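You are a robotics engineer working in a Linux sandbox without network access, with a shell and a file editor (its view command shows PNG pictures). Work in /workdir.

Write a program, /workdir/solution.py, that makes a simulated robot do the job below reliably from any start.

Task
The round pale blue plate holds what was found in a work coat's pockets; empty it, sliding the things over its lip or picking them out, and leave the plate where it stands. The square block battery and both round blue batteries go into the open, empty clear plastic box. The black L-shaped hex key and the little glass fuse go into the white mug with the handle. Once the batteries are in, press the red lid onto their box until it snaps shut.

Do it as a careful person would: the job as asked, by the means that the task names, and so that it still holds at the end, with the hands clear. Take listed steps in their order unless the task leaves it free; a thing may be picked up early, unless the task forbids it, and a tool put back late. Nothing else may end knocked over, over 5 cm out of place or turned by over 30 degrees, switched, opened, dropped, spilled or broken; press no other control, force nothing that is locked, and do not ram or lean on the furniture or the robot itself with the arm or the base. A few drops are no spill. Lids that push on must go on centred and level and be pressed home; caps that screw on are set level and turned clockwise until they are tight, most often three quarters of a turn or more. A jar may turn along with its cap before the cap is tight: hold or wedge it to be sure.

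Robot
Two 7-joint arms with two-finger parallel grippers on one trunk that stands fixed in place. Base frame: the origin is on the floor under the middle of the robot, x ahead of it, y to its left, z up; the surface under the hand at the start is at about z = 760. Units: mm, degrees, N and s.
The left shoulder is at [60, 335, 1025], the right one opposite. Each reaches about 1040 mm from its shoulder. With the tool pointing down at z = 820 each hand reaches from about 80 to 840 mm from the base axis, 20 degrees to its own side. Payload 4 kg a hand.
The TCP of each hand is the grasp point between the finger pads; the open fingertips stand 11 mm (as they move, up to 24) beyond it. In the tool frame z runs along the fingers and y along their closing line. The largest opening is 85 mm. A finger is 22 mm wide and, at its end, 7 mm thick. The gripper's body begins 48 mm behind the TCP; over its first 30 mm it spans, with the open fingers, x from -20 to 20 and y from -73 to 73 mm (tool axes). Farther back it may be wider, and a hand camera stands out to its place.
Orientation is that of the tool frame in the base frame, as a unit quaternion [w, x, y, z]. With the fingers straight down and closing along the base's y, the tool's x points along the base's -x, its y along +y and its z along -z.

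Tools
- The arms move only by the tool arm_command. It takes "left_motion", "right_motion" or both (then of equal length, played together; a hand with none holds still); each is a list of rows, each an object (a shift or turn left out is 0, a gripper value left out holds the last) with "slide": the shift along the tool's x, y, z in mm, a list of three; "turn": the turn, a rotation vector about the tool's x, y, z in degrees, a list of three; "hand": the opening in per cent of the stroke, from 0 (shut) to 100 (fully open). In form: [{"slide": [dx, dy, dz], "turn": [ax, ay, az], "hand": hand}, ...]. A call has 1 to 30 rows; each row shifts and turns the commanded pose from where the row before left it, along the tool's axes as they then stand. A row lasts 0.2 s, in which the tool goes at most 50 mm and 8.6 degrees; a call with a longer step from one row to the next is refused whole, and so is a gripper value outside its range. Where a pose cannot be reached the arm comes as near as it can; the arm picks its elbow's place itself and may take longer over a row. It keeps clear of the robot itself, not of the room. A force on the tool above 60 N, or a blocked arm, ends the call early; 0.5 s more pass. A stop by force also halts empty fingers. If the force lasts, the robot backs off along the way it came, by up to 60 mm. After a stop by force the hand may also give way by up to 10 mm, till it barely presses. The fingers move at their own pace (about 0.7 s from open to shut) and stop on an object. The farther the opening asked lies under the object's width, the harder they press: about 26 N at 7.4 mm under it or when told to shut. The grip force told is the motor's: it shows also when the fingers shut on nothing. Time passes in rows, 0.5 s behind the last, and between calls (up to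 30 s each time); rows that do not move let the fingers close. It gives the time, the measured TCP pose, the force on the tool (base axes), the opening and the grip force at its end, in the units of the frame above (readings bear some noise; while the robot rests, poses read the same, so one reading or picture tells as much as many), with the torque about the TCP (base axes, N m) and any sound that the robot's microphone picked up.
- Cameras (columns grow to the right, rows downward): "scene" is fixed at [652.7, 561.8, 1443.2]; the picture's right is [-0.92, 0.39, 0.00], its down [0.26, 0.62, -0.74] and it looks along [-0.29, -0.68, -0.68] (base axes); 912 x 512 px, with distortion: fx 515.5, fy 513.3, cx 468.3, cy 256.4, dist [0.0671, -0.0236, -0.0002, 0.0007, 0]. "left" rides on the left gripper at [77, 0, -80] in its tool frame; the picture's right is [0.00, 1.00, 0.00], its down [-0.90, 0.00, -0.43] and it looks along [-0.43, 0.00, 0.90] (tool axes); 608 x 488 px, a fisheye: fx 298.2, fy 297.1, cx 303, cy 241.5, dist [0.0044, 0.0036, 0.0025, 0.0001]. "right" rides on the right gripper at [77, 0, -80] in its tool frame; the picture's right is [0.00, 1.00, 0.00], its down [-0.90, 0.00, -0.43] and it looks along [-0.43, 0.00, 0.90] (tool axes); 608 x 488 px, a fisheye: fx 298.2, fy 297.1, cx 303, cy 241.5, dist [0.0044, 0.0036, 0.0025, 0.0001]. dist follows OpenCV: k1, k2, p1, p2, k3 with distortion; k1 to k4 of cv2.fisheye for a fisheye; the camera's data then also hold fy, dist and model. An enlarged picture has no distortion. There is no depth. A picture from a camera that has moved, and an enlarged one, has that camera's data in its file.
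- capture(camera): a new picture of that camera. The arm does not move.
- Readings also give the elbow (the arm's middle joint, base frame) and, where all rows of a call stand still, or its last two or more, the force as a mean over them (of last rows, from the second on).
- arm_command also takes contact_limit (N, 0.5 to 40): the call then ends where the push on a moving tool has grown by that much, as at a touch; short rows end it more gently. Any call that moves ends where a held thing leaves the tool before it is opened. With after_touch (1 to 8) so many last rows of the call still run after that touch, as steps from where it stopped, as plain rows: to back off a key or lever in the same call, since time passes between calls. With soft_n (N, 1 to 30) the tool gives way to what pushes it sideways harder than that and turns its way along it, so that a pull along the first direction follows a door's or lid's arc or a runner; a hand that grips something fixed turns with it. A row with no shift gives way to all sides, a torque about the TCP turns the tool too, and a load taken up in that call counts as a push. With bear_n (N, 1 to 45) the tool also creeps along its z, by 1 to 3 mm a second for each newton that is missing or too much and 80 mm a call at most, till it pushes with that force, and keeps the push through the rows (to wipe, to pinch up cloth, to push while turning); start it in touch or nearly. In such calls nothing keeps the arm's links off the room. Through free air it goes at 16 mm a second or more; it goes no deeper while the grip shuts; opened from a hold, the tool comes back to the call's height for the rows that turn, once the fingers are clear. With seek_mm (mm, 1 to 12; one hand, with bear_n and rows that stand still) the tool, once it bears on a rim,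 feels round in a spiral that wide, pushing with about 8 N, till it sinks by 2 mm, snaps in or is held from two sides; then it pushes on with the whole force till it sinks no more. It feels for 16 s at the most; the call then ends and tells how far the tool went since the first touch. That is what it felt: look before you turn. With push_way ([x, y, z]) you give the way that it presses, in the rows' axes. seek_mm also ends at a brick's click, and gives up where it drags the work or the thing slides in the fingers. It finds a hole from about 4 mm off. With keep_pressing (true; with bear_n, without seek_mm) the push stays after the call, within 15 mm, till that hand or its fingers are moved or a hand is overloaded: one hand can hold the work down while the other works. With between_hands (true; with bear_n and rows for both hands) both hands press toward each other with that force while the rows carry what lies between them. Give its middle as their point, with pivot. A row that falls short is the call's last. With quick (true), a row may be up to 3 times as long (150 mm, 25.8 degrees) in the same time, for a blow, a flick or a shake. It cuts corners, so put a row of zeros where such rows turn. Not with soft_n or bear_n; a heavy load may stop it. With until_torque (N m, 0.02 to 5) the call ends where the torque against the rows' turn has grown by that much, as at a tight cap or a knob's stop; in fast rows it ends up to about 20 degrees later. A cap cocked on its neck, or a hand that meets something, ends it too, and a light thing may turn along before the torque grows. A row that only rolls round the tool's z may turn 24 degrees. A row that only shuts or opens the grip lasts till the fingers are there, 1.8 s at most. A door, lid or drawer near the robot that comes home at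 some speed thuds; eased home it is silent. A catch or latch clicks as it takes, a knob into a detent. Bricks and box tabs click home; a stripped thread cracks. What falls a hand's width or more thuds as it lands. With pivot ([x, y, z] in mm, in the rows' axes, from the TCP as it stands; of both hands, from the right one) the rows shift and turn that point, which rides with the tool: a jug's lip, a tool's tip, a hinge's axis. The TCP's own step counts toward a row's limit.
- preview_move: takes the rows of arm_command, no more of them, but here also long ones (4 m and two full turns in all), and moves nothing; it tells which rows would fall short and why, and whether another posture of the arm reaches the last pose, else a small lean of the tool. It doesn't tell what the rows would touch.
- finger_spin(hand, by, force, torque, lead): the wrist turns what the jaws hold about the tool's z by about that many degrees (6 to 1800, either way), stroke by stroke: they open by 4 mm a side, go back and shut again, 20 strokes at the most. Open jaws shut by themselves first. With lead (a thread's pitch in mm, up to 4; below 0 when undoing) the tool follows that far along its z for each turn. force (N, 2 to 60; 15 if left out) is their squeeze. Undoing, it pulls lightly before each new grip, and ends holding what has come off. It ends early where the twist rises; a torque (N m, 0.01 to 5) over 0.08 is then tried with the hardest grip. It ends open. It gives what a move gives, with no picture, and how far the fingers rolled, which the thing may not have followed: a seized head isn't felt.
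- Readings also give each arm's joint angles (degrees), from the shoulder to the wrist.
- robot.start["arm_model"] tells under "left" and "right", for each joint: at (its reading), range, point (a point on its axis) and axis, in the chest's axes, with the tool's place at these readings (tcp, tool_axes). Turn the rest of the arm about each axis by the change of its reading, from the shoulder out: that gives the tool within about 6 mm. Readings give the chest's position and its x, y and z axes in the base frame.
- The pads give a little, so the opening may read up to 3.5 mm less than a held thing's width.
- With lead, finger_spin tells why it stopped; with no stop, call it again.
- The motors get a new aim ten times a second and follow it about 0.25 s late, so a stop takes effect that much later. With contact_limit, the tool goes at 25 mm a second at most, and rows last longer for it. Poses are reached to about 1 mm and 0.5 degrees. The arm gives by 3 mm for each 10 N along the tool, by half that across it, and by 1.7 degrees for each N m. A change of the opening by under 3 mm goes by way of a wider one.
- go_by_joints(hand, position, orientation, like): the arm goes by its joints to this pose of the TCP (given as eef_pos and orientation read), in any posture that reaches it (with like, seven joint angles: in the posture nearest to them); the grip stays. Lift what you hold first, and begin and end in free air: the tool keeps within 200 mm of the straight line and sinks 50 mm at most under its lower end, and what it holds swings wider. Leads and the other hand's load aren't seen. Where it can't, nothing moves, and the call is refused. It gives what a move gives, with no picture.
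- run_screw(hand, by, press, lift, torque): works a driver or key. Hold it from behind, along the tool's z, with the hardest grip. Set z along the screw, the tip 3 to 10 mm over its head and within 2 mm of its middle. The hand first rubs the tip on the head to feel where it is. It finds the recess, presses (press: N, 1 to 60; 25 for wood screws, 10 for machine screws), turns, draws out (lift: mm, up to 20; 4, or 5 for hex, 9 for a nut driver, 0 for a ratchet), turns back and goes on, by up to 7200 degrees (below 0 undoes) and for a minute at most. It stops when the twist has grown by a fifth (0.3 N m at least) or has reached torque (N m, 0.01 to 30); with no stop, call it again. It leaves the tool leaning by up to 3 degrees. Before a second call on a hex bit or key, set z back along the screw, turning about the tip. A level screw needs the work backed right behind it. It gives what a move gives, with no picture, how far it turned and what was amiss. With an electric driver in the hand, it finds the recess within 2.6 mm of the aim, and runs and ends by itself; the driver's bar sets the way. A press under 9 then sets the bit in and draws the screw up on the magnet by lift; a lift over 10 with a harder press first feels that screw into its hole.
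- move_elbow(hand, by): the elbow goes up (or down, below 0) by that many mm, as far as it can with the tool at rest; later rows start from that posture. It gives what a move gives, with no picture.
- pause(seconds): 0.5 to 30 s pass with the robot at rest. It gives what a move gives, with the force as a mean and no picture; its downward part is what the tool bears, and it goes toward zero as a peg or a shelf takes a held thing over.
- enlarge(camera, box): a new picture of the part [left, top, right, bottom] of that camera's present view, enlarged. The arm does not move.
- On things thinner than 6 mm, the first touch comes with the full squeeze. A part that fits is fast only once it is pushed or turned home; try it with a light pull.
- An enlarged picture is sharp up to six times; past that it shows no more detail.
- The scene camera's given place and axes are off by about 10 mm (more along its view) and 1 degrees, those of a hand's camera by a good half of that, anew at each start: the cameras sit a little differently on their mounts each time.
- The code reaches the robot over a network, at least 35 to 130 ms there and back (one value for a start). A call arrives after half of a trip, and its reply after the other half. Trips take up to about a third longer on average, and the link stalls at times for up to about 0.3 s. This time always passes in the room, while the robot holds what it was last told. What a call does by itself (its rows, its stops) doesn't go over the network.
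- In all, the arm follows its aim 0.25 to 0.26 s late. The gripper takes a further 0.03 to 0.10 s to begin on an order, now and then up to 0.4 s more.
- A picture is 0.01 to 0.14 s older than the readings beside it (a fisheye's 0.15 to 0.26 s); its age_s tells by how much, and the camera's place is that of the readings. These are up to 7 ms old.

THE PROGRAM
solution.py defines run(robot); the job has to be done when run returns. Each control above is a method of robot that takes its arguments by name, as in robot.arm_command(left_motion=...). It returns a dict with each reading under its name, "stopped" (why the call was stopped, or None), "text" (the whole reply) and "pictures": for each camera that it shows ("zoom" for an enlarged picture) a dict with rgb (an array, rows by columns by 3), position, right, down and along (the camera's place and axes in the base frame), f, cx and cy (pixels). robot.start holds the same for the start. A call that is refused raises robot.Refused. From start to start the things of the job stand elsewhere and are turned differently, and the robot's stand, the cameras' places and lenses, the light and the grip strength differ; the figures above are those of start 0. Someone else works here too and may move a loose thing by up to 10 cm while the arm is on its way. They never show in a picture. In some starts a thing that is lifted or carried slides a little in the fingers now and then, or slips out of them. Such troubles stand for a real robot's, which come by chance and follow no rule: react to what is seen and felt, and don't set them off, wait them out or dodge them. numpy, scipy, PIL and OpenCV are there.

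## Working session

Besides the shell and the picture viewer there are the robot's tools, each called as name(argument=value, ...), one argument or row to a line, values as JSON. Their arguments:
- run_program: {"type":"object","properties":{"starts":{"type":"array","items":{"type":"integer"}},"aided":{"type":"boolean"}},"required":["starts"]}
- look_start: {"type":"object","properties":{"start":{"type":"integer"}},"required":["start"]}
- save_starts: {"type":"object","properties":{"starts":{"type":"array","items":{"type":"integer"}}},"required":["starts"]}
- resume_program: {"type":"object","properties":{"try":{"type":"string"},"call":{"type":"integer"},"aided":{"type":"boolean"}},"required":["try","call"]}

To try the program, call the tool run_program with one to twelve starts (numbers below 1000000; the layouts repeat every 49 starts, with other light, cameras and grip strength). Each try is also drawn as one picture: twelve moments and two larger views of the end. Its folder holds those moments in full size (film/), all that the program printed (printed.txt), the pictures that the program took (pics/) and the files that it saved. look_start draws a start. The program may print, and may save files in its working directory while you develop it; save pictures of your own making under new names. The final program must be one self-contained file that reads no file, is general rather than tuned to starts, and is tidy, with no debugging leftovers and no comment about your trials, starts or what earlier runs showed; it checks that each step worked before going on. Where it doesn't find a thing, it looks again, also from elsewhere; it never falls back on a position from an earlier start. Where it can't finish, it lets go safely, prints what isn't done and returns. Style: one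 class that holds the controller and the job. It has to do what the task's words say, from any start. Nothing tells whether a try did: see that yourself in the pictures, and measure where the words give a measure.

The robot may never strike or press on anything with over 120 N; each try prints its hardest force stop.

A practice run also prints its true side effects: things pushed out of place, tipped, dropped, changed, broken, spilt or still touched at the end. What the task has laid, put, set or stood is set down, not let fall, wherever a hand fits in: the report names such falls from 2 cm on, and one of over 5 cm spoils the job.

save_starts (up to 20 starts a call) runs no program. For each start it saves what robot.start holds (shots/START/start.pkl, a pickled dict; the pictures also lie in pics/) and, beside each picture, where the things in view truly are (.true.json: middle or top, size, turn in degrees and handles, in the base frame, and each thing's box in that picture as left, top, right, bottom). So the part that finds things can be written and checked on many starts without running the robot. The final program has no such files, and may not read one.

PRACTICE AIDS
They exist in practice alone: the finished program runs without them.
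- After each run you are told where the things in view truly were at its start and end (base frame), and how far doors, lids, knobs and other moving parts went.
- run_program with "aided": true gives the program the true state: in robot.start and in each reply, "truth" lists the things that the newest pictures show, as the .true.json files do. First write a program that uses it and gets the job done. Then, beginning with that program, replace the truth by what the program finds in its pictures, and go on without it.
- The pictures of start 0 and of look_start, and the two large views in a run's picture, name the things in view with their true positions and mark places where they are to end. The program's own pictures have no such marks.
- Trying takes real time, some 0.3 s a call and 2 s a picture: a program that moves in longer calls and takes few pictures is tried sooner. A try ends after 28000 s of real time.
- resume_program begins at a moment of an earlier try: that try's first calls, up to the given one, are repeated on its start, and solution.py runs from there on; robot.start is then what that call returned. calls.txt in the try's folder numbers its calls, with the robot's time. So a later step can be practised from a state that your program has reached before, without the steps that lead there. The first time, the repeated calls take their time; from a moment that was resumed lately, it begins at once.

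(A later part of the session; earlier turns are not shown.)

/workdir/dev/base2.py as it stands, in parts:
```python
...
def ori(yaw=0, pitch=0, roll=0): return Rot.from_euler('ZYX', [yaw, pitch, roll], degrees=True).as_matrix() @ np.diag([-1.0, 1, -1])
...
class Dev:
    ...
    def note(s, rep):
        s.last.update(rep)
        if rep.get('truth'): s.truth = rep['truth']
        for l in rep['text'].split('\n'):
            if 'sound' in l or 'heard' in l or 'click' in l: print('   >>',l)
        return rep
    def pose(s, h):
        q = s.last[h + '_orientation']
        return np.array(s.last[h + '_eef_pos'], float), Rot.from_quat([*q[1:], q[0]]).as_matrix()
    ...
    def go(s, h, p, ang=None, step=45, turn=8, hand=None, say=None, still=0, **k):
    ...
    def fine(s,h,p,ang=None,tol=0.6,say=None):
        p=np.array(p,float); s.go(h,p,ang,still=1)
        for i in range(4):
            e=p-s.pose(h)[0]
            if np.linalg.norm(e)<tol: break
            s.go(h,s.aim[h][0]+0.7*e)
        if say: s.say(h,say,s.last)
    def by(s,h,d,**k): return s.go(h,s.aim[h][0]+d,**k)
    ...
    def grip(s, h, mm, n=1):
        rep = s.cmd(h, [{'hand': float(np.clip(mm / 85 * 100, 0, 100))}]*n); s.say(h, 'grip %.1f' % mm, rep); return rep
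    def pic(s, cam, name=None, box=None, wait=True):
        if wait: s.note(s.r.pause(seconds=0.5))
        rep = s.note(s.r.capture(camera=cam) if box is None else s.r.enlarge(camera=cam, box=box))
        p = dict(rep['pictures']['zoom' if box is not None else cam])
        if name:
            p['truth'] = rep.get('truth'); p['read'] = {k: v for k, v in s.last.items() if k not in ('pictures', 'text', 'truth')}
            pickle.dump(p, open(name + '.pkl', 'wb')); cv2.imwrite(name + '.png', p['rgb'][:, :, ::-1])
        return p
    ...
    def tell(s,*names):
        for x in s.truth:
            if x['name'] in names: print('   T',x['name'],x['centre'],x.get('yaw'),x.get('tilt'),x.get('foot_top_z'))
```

run_program(
  starts=[0],
  aided=true,
)

```text
start 0: the program ran to its end; ended at 120 s after 87 calls; force stops 0; side effects: none; picture: runs/009_start0/film.png
truly, at the start (base frame, mm): block battery middle [428.0, -103.0, 788.0], turned -90.0 degrees; food box middle [490.0, 240.0, 797.0], turned -90.0 degrees; aa battery middle [378.0, -44.0, 771.0], turned -94.0 degrees; aa battery middle [347.0, -82.0, 772.0], turned -88.0 degrees; glass fuse middle [439.0, -33.0, 767.0], turned -90.0 degrees; mug middle [318.0, -305.0, 807.0], turned -30.0 degrees; hex key middle [401.0, -70.0, 767.0], turned 0.0 degrees; plate middle [397.0, -68.0, 774.0], turned -90.0 degrees; brown wire middle [279.0, -131.0, 762.0]; white wire middle [272.0, -138.0, 762.0]; black extension lead middle [451.0, 72.0, 765.0]; red wire tangle middle [258.0, -132.0, 762.0], turned -89.0 degrees; old toothbrush middle [298.0, 201.0, 771.0], turned -79.0 degrees; tweezer leaf middle [340.0, 261.0, 767.0], turned to 3.2 degrees (shut 3.0, open 0.0); lid middle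 [610.0, -150.0, 778.0], turned -90.0 degrees; cross bit middle [274.0, 192.0, 775.0], turned 10.0 degrees
truly, at the end (base frame, mm): block battery middle [410.0, -229.0, 784.0], turned -90.0 degrees; food box middle [490.0, 240.0, 797.0], turned -90.0 degrees; aa battery middle [378.0, -40.0, 771.0], turned -94.0 degrees; aa battery middle [459.0, -232.0, 767.0], turned -88.0 degrees; glass fuse middle [439.0, -33.0, 767.0], turned -90.0 degrees; mug middle [318.0, -305.0, 807.0], turned -30.0 degrees; hex key middle [406.0, -53.0, 767.0], turned 8.0 degrees; plate middle [397.0, -69.0, 774.0], turned -90.0 degrees; brown wire middle [279.0, -131.0, 762.0]; white wire middle [272.0, -138.0, 762.0]; extension lead coupler middle [532.0, -21.0, 768.0], turned -57.0 degrees; red wire tangle middle [258.0, -132.0, 762.0], turned -89.0 degrees; thin black cable middle [323.0, 50.0, 763.0]; black extension lead middle [451.0, 72.0, 765.0]; screwdriver swivel cap middle [280.0, 67.0, 769.0], turned to 0.0 degrees (shut 0.0, open 360.0); extension lead plug middle [573.0, 11.0, 768.0], turned -51.0 degrees
truly, parts that move: tweezer leaf turns from 3 (shut) to 0 (open) degrees: 3.2 at the start, 3.2 to 3.2 on the way, 3.2 at the end; screwdriver swivel cap turns from 0 (shut) to 360 (open) degrees: 0 at the start, 0 to 0 on the way, 0 at the end; kitchen scale tare button slides from 0 (shut) to 2 (open) mm: -0 at the start, -0 to -0 on the way, -0 at the end
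as muc
r grip 0.0 [381.9 -73.4 802. ] F [-0.4, 1.4, 2.1] w 0.0 g 15.8 t 75.3 
r up [382.2 -74.3 805. ] F [0.4, -0.2, 1.0] w 0.0 g 20.7 t 76.3 stopped in row 2 (right hand): the held thing left the tool; the comma
   T hex key [407.0, -58.0, 767.0] 13.0 0 [764.0, 769.0]
r up [382.  -74.1 813.8] F [0.0, 0.0, 0.9] w 0.0 g 20.9 t 77.3 
   T hex key [407.0, -58.0, 767.0] 13.0 0 [764.0, 769.0]
r up [382.  -74.4 821.4] F [0.0, 0.0, 0.1] w 0.0 g 20.6 t 78.3 
   T hex key [407.0, -58.0, 767.0] 13.0 0 [764.0, 769.0]
r wait [381.8 -74.4 821.2] F [0.0, 0.5, 0.1] w 0.0 g 20.6 t 82.1 
   T hex key [407.0, -58.0, 767.0] 13.0 0 [764.0, 769.0]
r wait [381.8 -74.4 821.2] F [0.1, 0.1, -0.1] w 0.0 g 21.0 t 84.6 
   T hex key [407.0, -58.0, 767.0] 13.0 0 [764.0, 769.0]
r wait [381.8 -74.4 821.2] F [0.2, -0.2, -0.3] w 0.0 g 20.5 t 87.2 
   T hex key [407.0, -58.0, 767.0] 13.0 0 [764.0, 769.0]
r back [382.  -73.6 802.1] F [0.1, 0.9, 0.1] w 0.0 g 20.5 t 90.2 stopped in row 12 (right hand): the force on the tool changed by as mu
r grip 14.0 [382.  -73.6 802.3] F [-0.1, -0.7, 0.3] w 14.0 g 0.2 t 91.2 
{'name': 'hex key', 'centre': [407.0, -58.0, 767.0], 'size': [95.0, 36.0, 5.0], 'yaw': 13.0, 'tilt': 0, 'foot_top_z': [764.0, 769.0], 'handles': [[401.0, -75.0, 767.0]]}
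r down [397.5 -77.2 788.5] F [0.9, -0.1, 0.5] w 14.0 g 0.4 t 101.6 stopped in row 12 (right hand): the force on the tool changed by as mu
r grip 0.0 [398.6 -76.9 792.3] F [0.8, 0.0, 6.1] w 0.0 g 16.4 t 102.9 
r up [397.9 -78.7 796.7] F [-0.4, 0.2, -0.1] w 0.0 g 20.7 t 104.2 stopped in row 2 (right hand): the held thing left the tool; the comma
   T hex key [407.0, -58.0, 767.0] 13.0 0 [764.0, 769.0]
r up [397.5 -78.7 804.3] F [0.2, 0.7, -0.1] w 0.0 g 20.8 t 105.2 
   T hex key [407.0, -58.0, 767.0] 13.0 0 [764.0, 769.0]
r up [397.2 -78.6 812.3] F [0.5, -0.2, -0.1] w 0.0 g 20.8 t 106.2 
   T hex key [407.0, -58.0, 767.0] 13.0 0 [764.0, 769.0]
r wait [397.  -78.8 812.3] F [-0.5, -0.7, -0.7] w 0.0 g 21.1 t 109.9 
   T hex key [407.0, -58.0, 767.0] 13.0 0 [764.0, 769.0]
r wait [397.  -78.8 812.3] F [0.9, -0.1, -0.5] w 0.0 g 20.4 t 112.5 
   T hex key [407.0, -58.0, 767.0] 13.0 0 [764.0, 769.0]
r wait [397.  -78.8 812.3] F [0.2, 0.5, 1.0] w 0.0 g 20.7 t 115.0 
   T hex key [407.0, -58.0, 767.0] 13.0 0 [764.0, 769.0]
r back [398.  -77.8 792.8] F [0.0, 0.5, 0.8] w 0.0 g 21.1 t 118.0 stopped in row 12 (right hand): the force on the tool changed by as mu
r grip 14.0 [398.  -77.8 793. ] F [-0.1, 0.0, 0.2] w 13.9 g 0.0 t 119.0
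```

```bash
cd /workdir; cd $(ls -d runs/* | tail -1); pwd; cut -c1-110 printed.txt | head -50
```

```text
/workdir/runs/009_start0
r grip 6.0 [347.3 -70.1 788.6] F [-0.5, 0.3, 1.6] w 14.1 g 17.7 t 10.7 
r short [ 460.2 -219.7  786.9] F [0.8, 0.3, -0.1] w 14.1 g 17.8 t 18.5 stopped in row 21 (right hand): the for
r grip 20.0 [ 460.8 -220.3  786.7] F [0.6, -0.5, -0.9] w 19.9 g 0.1 t 19.5 
r grip 8.0 [ 427.4 -104.   815.3] F [0.2, -0.2, 0.2] w 17.5 g 21.8 t 29.5 
r grip 30.0 [ 409.8 -230.   810.1] F [0.0, -0.1, 0.8] w 30.6 g 0.1 t 37.5 
{'name': 'hex key', 'centre': [404.0, -70.0, 767.0], 'size': [95.0, 36.0, 5.0], 'yaw': 0.0, 'tilt': 0, 'foot_t
r down [365.7 -83.8 788.7] F [-0.5, -0.7, 1.7] w 13.5 g 0.1 t 50.7 stopped in row 14 (right hand): the force o
r grip 0.0 [365.7 -83.7 788.8] F [0.0, -0.4, 1.1] w 6.1 g 24.4 t 51.6 
r up [366.1 -84.4 796.4] F [0.1, 1.0, -0.7] w 6.1 g 24.1 t 52.6 
   T hex key [404.0, -69.0, 775.0] 0.0 1 [772.0, 778.0]
r up [366.1 -84.3 803.3] F [0.7, -0.1, -0.7] w 6.1 g 24.5 t 53.6 
   T hex key [404.0, -69.0, 782.0] 0.0 1 [779.0, 784.0]
r up [366.  -83.7 811.9] F [-0.3, -0.1, 0.3] w 6.1 g 24.1 t 54.6 
   T hex key [404.0, -69.0, 790.0] 0.0 1 [787.0, 793.0]
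r wait [366.  -83.8 811.7] F [-1.1, -0.6, 0.0] w 6.1 g 24.3 t 58.5 
   T hex key [404.0, -69.0, 790.0] 0.0 1 [787.0, 793.0]
r wait [366.1 -83.8 811.8] F [-0.8, 0.0, 0.4] w 0.0 g 20.7 t 61.1 
   T hex key [407.0, -55.0, 767.0] 9.0 0 [764.0, 769.0]
r wait [366.1 -83.8 811.8] F [0.1, 0.6, 0.0] w 0.0 g 21.1 t 63.6 
   T hex key [407.0, -55.0, 767.0] 9.0 0 [764.0, 769.0]
r back [365.9 -83.8 811.7] F [-0.5, -0.7, -0.5] w 0.0 g 21.1 t 64.4 stopped in row 1 (right hand): the held th
r grip 14.0 [366.  -83.8 811.8] F [-0.2, -0.7, 0.3] w 14.1 g 0.0 t 65.4 
{'name': 'hex key', 'centre': [407.0, -55.0, 767.0], 'size': [95.0, 36.0, 5.0], 'yaw': 9.0, 'tilt': 0, 'foot_t
r short [382.1 -72.3 802.2] F [-2.3, 2.2, 13.0] w 14.6 g 1.2 t 70.8 
r short [382.  -73.4 801.7] F [-3.9, 4.6, 24.8] w 15.2 g 2.8 t 73.2 
r down [381.8 -73.5 802.2] F [-0.9, -0.1, 2.0] w 14.2 g 0.1 t 74.3 stopped in row 2 (right hand): the force on
r grip 0.0 [381.9 -73.4 802. ] F [-0.4, 1.4, 2.1] w 0.0 g 15.8 t 75.3 
r up [382.2 -74.3 805. ] F [0.4, -0.2, 1.0] w 0.0 g 20.7 t 76.3 stopped in row 2 (right hand): the held thing 
   T hex key [407.0, -58.0, 767.0] 13.0 0 [764.0, 769.0]
r up [382.  -74.1 813.8] F [0.0, 0.0, 0.9] w 0.0 g 20.9 t 77.3 
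   T hex key [407.0, -58.0, 767.0] 13.0 0 [764.0, 769.0]
r up [382.  -74.4 821.4] F [0.0, 0.0, 0.1] w 0.0 g 20.6 t 78.3 
   T hex key [407.0, -58.0, 767.0] 13.0 0 [764.0, 769.0]
r wait [381.8 -74.4 821.2] F [0.0, 0.5, 0.1] w 0.0 g 20.6 t 82.1 
   T hex key [407.0, -58.0, 767.0] 13.0 0 [764.0, 769.0]
r wait [381.8 -74.4 821.2] F [0.1, 0.1, -0.1] w 0.0 g 21.0 t 84.6 
   T hex key [407.0, -58.0, 767.0] 13.0 0 [764.0, 769.0]
r wait [381.8 -74.4 821.2] F [0.2, -0.2, -0.3] w 0.0 g 20.5 t 87.2 
   T hex key [407.0, -58.0, 767.0] 13.0 0 [764.0, 769.0]
r back [382.  -73.6 802.1] F [0.1, 0.9, 0.1] w 0.0 g 20.5 t 90.2 stopped in row 12 (right hand): the force on 
r grip 14.0 [382.  -73.6 802.3] F [-0.1, -0.7, 0.3] w 14.0 g 0.2 t 91.2 
{'name': 'hex key', 'centre': [407.0, -58.0, 767.0], 'size': [95.0, 36.0, 5.0], 'yaw': 13.0, 'tilt': 0, 'foot_
r down [397.5 -77.2 788.5] F [0.9, -0.1, 0.5] w 14.0 g 0.4 t 101.6 stopped in row 12 (right hand): the force o
r grip 0.0 [398.6 -76.9 792.3] F [0.8, 0.0, 6.1] w 0.0 g 16.4 t 102.9 
r up [397.9 -78.7 796.7] F [-0.4, 0.2, -0.1] w 0.0 g 20.7 t 104.2 stopped in row 2 (right hand): the held thin
   T hex key [407.0, -58.0, 767.0] 13.0 0 [764.0, 769.0]
r up [397.5 -78.7 804.3] F [0.2, 0.7, -0.1] w 0.0 g 20.8 t 105.2 
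   T hex key [407.0, -58.0, 767.0] 13.0 0 [764.0, 769.0]
r up [397.2 -78.6 812.3] F [0.5, -0.2, -0.1] w 0.0 g 20.8 t 106.2 
   T hex key [407.0, -58.0, 767.0] 13.0 0 [764.0, 769.0]
```

```bash
cd /workdir; grep -n capture runs/007_start0/calls.txt | head -2
cat > dev/e8.py <<'E'
def run(robot):
    d = Dev(robot)
    h='right'
    def key():
        return [x for x in d.truth if x['name']=='hex key'][0]
    d.go(h,[420,-80,900],(-180,0),hand=14); d.pic(h)
    for s,ask in ((55,0),(25,0),(12,2.5),(12,0),(12,0)):
        t=key(); hd=np.array(t['handles'][0]); c=np.array(t['centre'])
        u=np.array([np.cos(np.radians(t['yaw'])),np.sin(np.radians(t['yaw'])),0]); v=np.array([-u[1],u[0],0]); v*=np.sign((hd-c)@v)
        p=c+u*(-47.5+s)+15.2*v; p[2]=788
        print('== s',s,'ask',ask)
        d.go(h,p+[0,0,30],((t['yaw']+180)%360-360,0),hand=14); d.fine(h,p+[0,0,11]); d.by(h,[0,0,-14],step=1,contact_limit=2.5,say='down'); d.grip(h,ask)
        d.by(h,[0,0,6],step=3,say='up'); o=[]
        for i in range(24):
            r=d.note(robot.pause(seconds=0.5)); t=key(); o.append('%.1f/%d/%d'%(r['right_width'],t['tilt'],t['foot_top_z'][0]))
            if t['foot_top_z'][0]<765: break
        print(' '.join(o)); d.tell('hex key')
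        d.by(h,[0,0,-7],step=2,contact_limit=3); d.grip(h,14); d.by(h,[0,0,40])
E
cat dev/base2.py dev/e8.py > solution.py
```

```text
43:43 69.5 s capture
56:56 87.4 s capture
```

resume_program(
  try="007_start0",
  call=44,
  aided=true,
)

```text
start 0: the program ran to its end; ended at 203 s after 116 calls; force stops 0; side effects: none; picture: runs/010_start0/film.png
truly, at the start (base frame, mm): block battery middle [428.0, -103.0, 788.0], turned -90.0 degrees; food box middle [490.0, 240.0, 797.0], turned -90.0 degrees; aa battery middle [378.0, -44.0, 771.0], turned -94.0 degrees; aa battery middle [347.0, -82.0, 772.0], turned -88.0 degrees; glass fuse middle [439.0, -33.0, 767.0], turned -90.0 degrees; mug middle [318.0, -305.0, 807.0], turned -30.0 degrees; hex key middle [401.0, -70.0, 767.0], turned 0.0 degrees; plate middle [397.0, -68.0, 774.0], turned -90.0 degrees; brown wire middle [279.0, -131.0, 762.0]; white wire middle [272.0, -138.0, 762.0]; black extension lead middle [451.0, 72.0, 765.0]; red wire tangle middle [258.0, -132.0, 762.0], turned -89.0 degrees; old toothbrush middle [298.0, 201.0, 771.0], turned -79.0 degrees; tweezer leaf middle [340.0, 261.0, 767.0], turned to 3.2 degrees (shut 3.0, open 0.0); lid middle [610.0, -150.0, 778.0], turned -90.0 degrees; cross bit middle [274.0, 192.0, 775.0], turned 10.0 degrees
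truly, at the end (base frame, mm): block battery middle [486.0, 204.0, 794.0], turned -177.0 degrees; food box middle [488.0, 240.0, 796.0], turned -89.0 degrees; aa battery middle [487.0, 269.0, 777.0], turned -178.0 degrees; aa battery middle [479.0, 236.0, 777.0], turned -180.0 degrees; glass fuse middle [433.0, -33.0, 767.0], turned -108.0 degrees; mug middle [318.0, -305.0, 807.0], turned -30.0 degrees; hex key middle [399.0, -71.0, 767.0], turned 8.0 degrees; plate middle [397.0, -69.0, 774.0], turned -90.0 degrees; brown wire middle [279.0, -131.0, 762.0]; white wire middle [272.0, -138.0, 762.0]; red wire tangle middle [258.0, -132.0, 762.0], turned -89.0 degrees; thin black cable middle [323.0, 50.0, 763.0]; screwdriver swivel cap middle [280.0, 67.0, 769.0], turned to 0.0 degrees (shut 0.0, open 360.0); extension lead coupler middle [532.0, -21.0, 768.0], turned -57.0 degrees; black extension lead middle [451.0, 72.0, 765.0]; precision screwdriver middle [277.0, 134.0, 772.0], turned 10.0 degrees
truly, parts that move: tweezer leaf turns from 3 (shut) to 0 (open) degrees: 3.2 at the start, 3.2 to 3.2 on the way, 3.2 at the end; kitchen scale tare button slides from 0 (shut) to 2 (open) mm: -0 at the start, -0 to -0 on the way, -0 at the end; screwdriver swivel cap turns from 0 (shut) to 360 (open) degrees: 0 at the start, 0 to 0 on the way, 0 at the end
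0.0/0/764
   T hex key [401.0, -72.0, 767.0] 0.0 0 [764.0, 769.0]
r short [377.2 -88.1 792.8] F [-0.5, 0.0, 0.2] w 0.0 g 21.1 t 106.2 stopped in row 3 (right hand): the force on the tool changed by as muc
r grip 14.0 [377.1 -88.1 793.1] F [-0.1, 0.7, 0.8] w 13.9 g 0.1 t 107.1 
== s 12 ask 2.5
r down [365.2 -80.8 788.5] F [0.4, -1.0, 2.1] w 13.9 g 0.0 t 113.8 stopped in row 14 (right hand): the force on the tool changed by as mu
r grip 2.5 [365.1 -80.8 788.6] F [-0.7, -0.6, 1.1] w 6.1 g 9.3 t 114.7 
r up [365.5 -80.4 793.5] F [-0.6, 0.6, 0.0] w 6.1 g 9.6 t 115.7 
6.1/0/769 6.1/0/769 6.1/0/769 6.1/0/769 6.1/0/769 6.1/0/769 6.1/0/769 6.1/0/769 6.1/0/769 6.1/0/769 6.1/0/769 6.1/0/769 6.1/0/769 6.1/0/769 6.1/0/769 6.1/0/769 6.1/0/769 6.1/0/769 6.1/0/769 6.1/0/769 6.1/0/769 6.1/0/769 6.1/0/769 6.1/0/769
   T hex key [402.0, -66.0, 771.0] 0.0 0 [769.0, 774.0]
r short [365.3 -80.6 788.4] F [-0.3, 0.7, -0.3] w 6.1 g 9.0 t 143.0 stopped in row 4 (right hand): the force on the tool changed by as muc
r grip 14.0 [365.3 -80.6 788.5] F [0.0, 0.5, 0.3] w 13.9 g 0.0 t 144.0 
== s 12 ask 0
r down [364.7 -80.9 788.2] F [0.6, 0.1, 1.4] w 13.9 g 0.1 t 153.0 stopped in row 14 (right hand): the force on the tool changed by as mu
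r grip 0.0 [364.6 -80.8 788.4] F [-0.1, -0.2, 0.8] w 6.2 g 24.4 t 154.2 
r up [364.7 -82.1 793.8] F [-0.5, 1.6, 0.1] w 6.2 g 23.7 t 155.2 
6.2/0/769 6.2/0/769 6.2/0/769 6.2/0/769 6.2/0/769 6.2/0/769 3.7/7/762
   T hex key [401.0, -67.0, 767.0] 0.0 7 [762.0, 773.0]
r short [364.6 -82.  793.8] F [0.1, 0.1, -0.4] w 0.0 g 20.7 t 163.7 stopped in row 2 (right hand): the held thing left the tool; the comma
r grip 14.0 [364.7 -81.9 793.8] F [0.0, -0.6, 0.6] w 14.2 g 0.0 t 164.7 
== s 12 ask 0
r down [364.4 -83.4 788.3] F [-0.1, -0.5, 1.5] w 14.2 g 0.0 t 172.9 stopped in row 14 (right hand): the force on the tool changed by as mu
r grip 0.0 [364.4 -83.4 788.5] F [0.4, 0.3, 0.8] w 6.2 g 23.9 t 173.8 
r up [364.5 -83.5 794.2] F [-0.1, 0.6, 0.4] w 6.2 g 24.4 t 174.8 
6.2/0/770 6.2/0/770 6.2/0/770 6.2/0/770 6.2/0/770 6.2/0/770 6.2/0/769 6.2/0/769 6.2/0/769 6.2/0/769 6.2/0/769 6.2/0/769 6.2/0/769 6.2/0/769 6.2/0/769 6.2/0/769 6.2/0/769 6.2/0/769 6.2/0/769 6.2/0/769 6.2/0/769 6.2/0/769 6.2/0/769 6.2/0/769
   T hex key [400.0, -68.0, 772.0] 2.0 0 [769.0, 775.0]
r short [365.3 -83.4 793.1] F [0.7, 0.2, 0.7] w 0.0 g 20.7 t 201.7 stopped in row 3 (right hand): the force on the tool changed by as muc
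r grip 14.0 [365.3 -83.3 793.4] F [0.0, 0.5, 1.4] w 13.9 g 0.0 t 202.7
```

```bash
cd /workdir; cd $(ls -d runs/* | tail -1); pwd; cut -c1-130 printed.txt | head -18
```

```text
/workdir/runs/010_start0
== s 55 ask 0
r down [409.3 -85.6 788.5] F [0.0, -0.3, 1.1] w 13.9 g 0.1 t 86.5 stopped in row 13 (right hand): the force on the tool changed by
r grip 0.0 [410.1 -84.8 792.5] F [-0.3, -1.3, 8.0] w 0.0 g 15.7 t 87.5 
r up [409.7 -84.9 794. ] F [-0.1, -0.2, -0.1] w 0.0 g 20.3 t 88.8 stopped in row 2 (right hand): the held thing left the tool; the
0.0/0/764
   T hex key [401.0, -70.0, 767.0] 0.0 0 [764.0, 770.0]
r short [409.7 -85.2 793. ] F [-0.3, 0.2, 1.3] w 0.0 g 15.7 t 91.0 stopped in row 3 (right hand): the force on the tool changed by
r grip 14.0 [408.9 -85.5 792.8] F [0.3, -0.5, 0.5] w 13.8 g 0.1 t 92.0 
== s 25 ask 0
r down [376.6 -87.8 788.4] F [0.3, -0.1, 0.1] w 13.8 g 0.1 t 101.2 stopped in row 13 (right hand): the force on the tool changed b
r grip 0.0 [378.4 -87.6 792.2] F [0.0, 0.2, 9.4] w 0.0 g 16.1 t 102.6 
r up [377.  -88.4 793.4] F [0.6, -0.3, -0.7] w 0.0 g 20.8 t 104.0 stopped in row 2 (right hand): the held thing left the tool; the
0.0/0/764
   T hex key [401.0, -72.0, 767.0] 0.0 0 [764.0, 769.0]
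r short [377.2 -88.1 792.8] F [-0.5, 0.0, 0.2] w 0.0 g 21.1 t 106.2 stopped in row 3 (right hand): the force on the tool changed b
r grip 14.0 [377.1 -88.1 793.1] F [-0.1, 0.7, 0.8] w 13.9 g 0.1 t 107.1 
== s 12 ask 2.5
r down [365.2 -80.8 788.5] F [0.4, -1.0, 2.1] w 13.9 g 0.0 t 113.8 stopped in row 14 (right hand): the force on the tool changed b
```

```bash
cd /workdir; cat > dev/e8.py <<'E'
def run(robot):
    d = Dev(robot); import io,contextlib
    h='right'
    def key():
        return [x for x in d.truth if x['name']=='hex key'][0]
    d.go(h,[420,-80,900],(-180,0),hand=14); d.pic(h)
    for s,asks in ((55,[3]),(25,[3]),(12,[3]),(55,[8,3]),(25,[8,3]),(12,[8,3]),(8,[8,3]),(55,[7,4]),(25,[7,4]),(12,[7,4]),(12,[7,1]),(25,[7,1]),(75,[8,3]),(12,[3]),(12,[2]),(12,[1.5])):
      with contextlib.redirect_stdout(io.StringIO()):
        t=key(); hd=np.array(t['handles'][0]); c=np.array(t['centre'])
        u=np.array([np.cos(np.radians(t['yaw'])),np.sin(np.radians(t['yaw'])),0]); v=np.array([-u[1],u[0],0]); v*=np.sign((hd-c)@v)
        p=c+u*(-47.5+s)+15.2*v; p[2]=788
        d.go(h,p+[0,0,20],((t['yaw']+180)%360-360,0),hand=14); d.fine(h,p+[0,0,8]); d.by(h,[0,0,-11],step=1,contact_limit=2.5,say='down'); o=['z0 %.1f off %.1f'%(d.pose(h)[0][2],(d.pose(h)[0]-p)@v)]
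        for a in asks: r=d.grip(h,a); o.append('[w %.1f g %.0f z %.1f Fz %.0f]'%(r['right_width'],r['right_gripper_force'],r['right_eef_pos'][2],r['right_wrist_force'][2]))
        d.by(h,[0,0,6],step=3,say='up')
        for i in range(4):
            r=d.note(robot.pause(seconds=3)); t=key(); o.append('%.1f/%.0f/%d/%d'%(r['right_width'],r['right_gripper_force'],t['tilt'],t['foot_top_z'][0]))
            if t['foot_top_z'][0]<765: break
        d.by(h,[0,0,-7],step=2,contact_limit=3); d.grip(h,14); d.by(h,[0,0,20])
      print(s,asks,' '.join(o))
E
cat dev/base2.py dev/e8.py > solution.py
```

```text
(no output)
```

resume_program(
  try="007_start0",
  call=44,
  aided=true,
)

```text
start 0: the program ran to its end; ended at 479 s after 241 calls; force stops 0; side effects: none; picture: runs/011_start0/film.png
truly, at the start (base frame, mm): block battery middle [428.0, -103.0, 788.0], turned -90.0 degrees; food box middle [490.0, 240.0, 797.0], turned -90.0 degrees; aa battery middle [378.0, -44.0, 771.0], turned -94.0 degrees; aa battery middle [347.0, -82.0, 772.0], turned -88.0 degrees; glass fuse middle [439.0, -33.0, 767.0], turned -90.0 degrees; mug middle [318.0, -305.0, 807.0], turned -30.0 degrees; hex key middle [401.0, -70.0, 767.0], turned 0.0 degrees; plate middle [397.0, -68.0, 774.0], turned -90.0 degrees; brown wire middle [279.0, -131.0, 762.0]; white wire middle [272.0, -138.0, 762.0]; black extension lead middle [451.0, 72.0, 765.0]; red wire tangle middle [258.0, -132.0, 762.0], turned -89.0 degrees; old toothbrush middle [298.0, 201.0, 771.0], turned -79.0 degrees; tweezer leaf middle [340.0, 261.0, 767.0], turned to 3.2 degrees (shut 3.0, open 0.0); lid middle [610.0, -150.0, 778.0], turned -90.0 degrees; cross bit middle [274.0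, 192.0, 775.0], turned 10.0 degrees
truly, at the end (base frame, mm): block battery middle [486.0, 204.0, 794.0], turned -177.0 degrees; food box middle [488.0, 240.0, 796.0], turned -89.0 degrees; aa battery middle [487.0, 269.0, 777.0], turned -178.0 degrees; aa battery middle [479.0, 236.0, 777.0], turned -180.0 degrees; glass fuse middle [441.0, -37.0, 767.0], turned -90.0 degrees; mug middle [318.0, -305.0, 807.0], turned -30.0 degrees; hex key middle [403.0, -96.0, 766.0], turned 8.0 degrees; plate middle [399.0, -72.0, 774.0], turned -90.0 degrees; brown wire middle [279.0, -131.0, 762.0]; white wire middle [272.0, -138.0, 762.0]; red wire tangle middle [258.0, -132.0, 762.0], turned -89.0 degrees; thin black cable middle [323.0, 50.0, 763.0]; screwdriver swivel cap middle [280.0, 67.0, 769.0], turned to 0.0 degrees (shut 0.0, open 360.0); extension lead coupler middle [532.0, -21.0, 768.0], turned -57.0 degrees; black extension lead middle [451.0, 72.0, 765.0]; precision screwdriver middle [277.0, 134.0, 772.0], turned 10.0 degrees
truly, parts that move: tweezer leaf turns from 3 (shut) to 0 (open) degrees: 3.2 at the start, 3.2 to 3.2 on the way, 3.2 at the end; screwdriver swivel cap turns from 0 (shut) to 360 (open) degrees: 0 at the start, 0 to 0 on the way, 0 at the end
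55 [3] z0 788.5 off 0.0 [w 5.8 g 9 z 789.0 Fz 1] 2.4/0/0/764
25 [3] z0 788.6 off 0.5 [w 5.7 g 8 z 789.1 Fz 1] 2.4/0/0/764
12 [3] z0 788.5 off 0.2 [w 6.0 g 25 z 788.5 Fz 0] 2.1/0/180/764
55 [8, 3] z0 788.5 off -0.1 [w 8.0 g 0 z 788.6 Fz 0] [w 5.9 g 9 z 788.5 Fz 1] 5.9/9/180/770 5.9/9/180/770 5.9/10/180/770 5.9/10/180/770
25 [8, 3] z0 788.3 off -0.3 [w 8.1 g 1 z 788.5 Fz 0] [w 5.9 g 24 z 788.4 Fz 0] 5.9/25/180/769 5.9/24/180/769 5.9/25/180/769 5.9/25/180/769
12 [8, 3] z0 788.3 off -0.9 [w 8.1 g 0 z 788.4 Fz 1] [w 6.2 g 24 z 788.4 Fz -0] 6.2/24/180/770 6.2/24/180/770 6.2/24/180/770 6.2/24/179/770
8 [8, 3] z0 788.4 off 0.6 [w 7.9 g 0 z 788.6 Fz 0] [w 5.8 g 25 z 788.7 Fz 1] 5.8/24/179/770 5.8/24/179/770 5.8/25/179/770 5.8/24/179/770
55 [7, 4] z0 788.4 off 1.0 [w 7.9 g 0 z 788.2 Fz 1] [w 5.9 g 5 z 788.4 Fz 0] 5.9/6/180/769 5.9/5/180/769 5.9/5/180/769 5.9/5/180/769
25 [7, 4] z0 788.2 off -0.7 [w 8.2 g 0 z 788.3 Fz -0] [w 5.9 g 5 z 788.4 Fz 0] 5.9/4/180/769 5.9/5/180/769 5.9/5/180/769 5.9/5/180/769
12 [7, 4] z0 788.4 off -0.6 [w 7.8 g 0 z 788.5 Fz 0] [w 6.0 g 4 z 788.6 Fz 0] 6.0/5/180/769 6.0/5/180/769 6.0/4/179/769 6.0/4/179/769
12 [7, 1] z0 788.3 off -1.7 [w 7.8 g 0 z 788.4 Fz -0] [w 5.9 g 24 z 788.4 Fz -0] 5.9/25/180/770 5.9/24/180/769 5.9/24/180/769 5.9/24/179/769
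25 [7, 1] z0 788.4 off -0.3 [w 5.9 g 0 z 788.4 Fz 0] [w 5.9 g 24 z 788.5 Fz 0] 5.9/24/180/770 5.9/24/180/770 5.9/24/180/770 5.9/24/180/770
75 [8, 3] z0 788.3 off -0.1 [w 8.0 g 0 z 788.3 Fz 0] [w 6.6 g 24 z 788.4 Fz -1] 6.6/25/180/770 6.6/25/180/770 6.6/24/180/770 6.6/24/180/770
12 [3] z0 788.3 off -0.4 [w 5.9 g 24 z 788.2 Fz 0] 5.9/25/180/770 5.9/24/180/770 5.9/25/180/770 5.9/24/180/770
12 [2] z0 788.2 off 0.3 [w 6.3 g 24 z 788.3 Fz -0] 6.3/24/180/769 6.3/24/180/769 6.3/24/180/769 6.3/24/180/769
12 [1.5] z0 788.2 off -0.4 [w 5.9 g 24 z 788.3 Fz 0] 5.9/24/180/770 5.9/24/179/770 5.9/24/179/770 5.9/24/179/770
```

```bash
cd /workdir; cd $(ls -d runs/* | tail -1); head -3 printed.txt
```

```text
55 [3] z0 788.5 off 0.0 [w 5.8 g 9 z 789.0 Fz 1] 2.4/0/0/764
25 [3] z0 788.6 off 0.5 [w 5.7 g 8 z 789.1 Fz 1] 2.4/0/0/764
12 [3] z0 788.5 off 0.2 [w 6.0 g 25 z 788.5 Fz 0] 2.1/0/180/764
```

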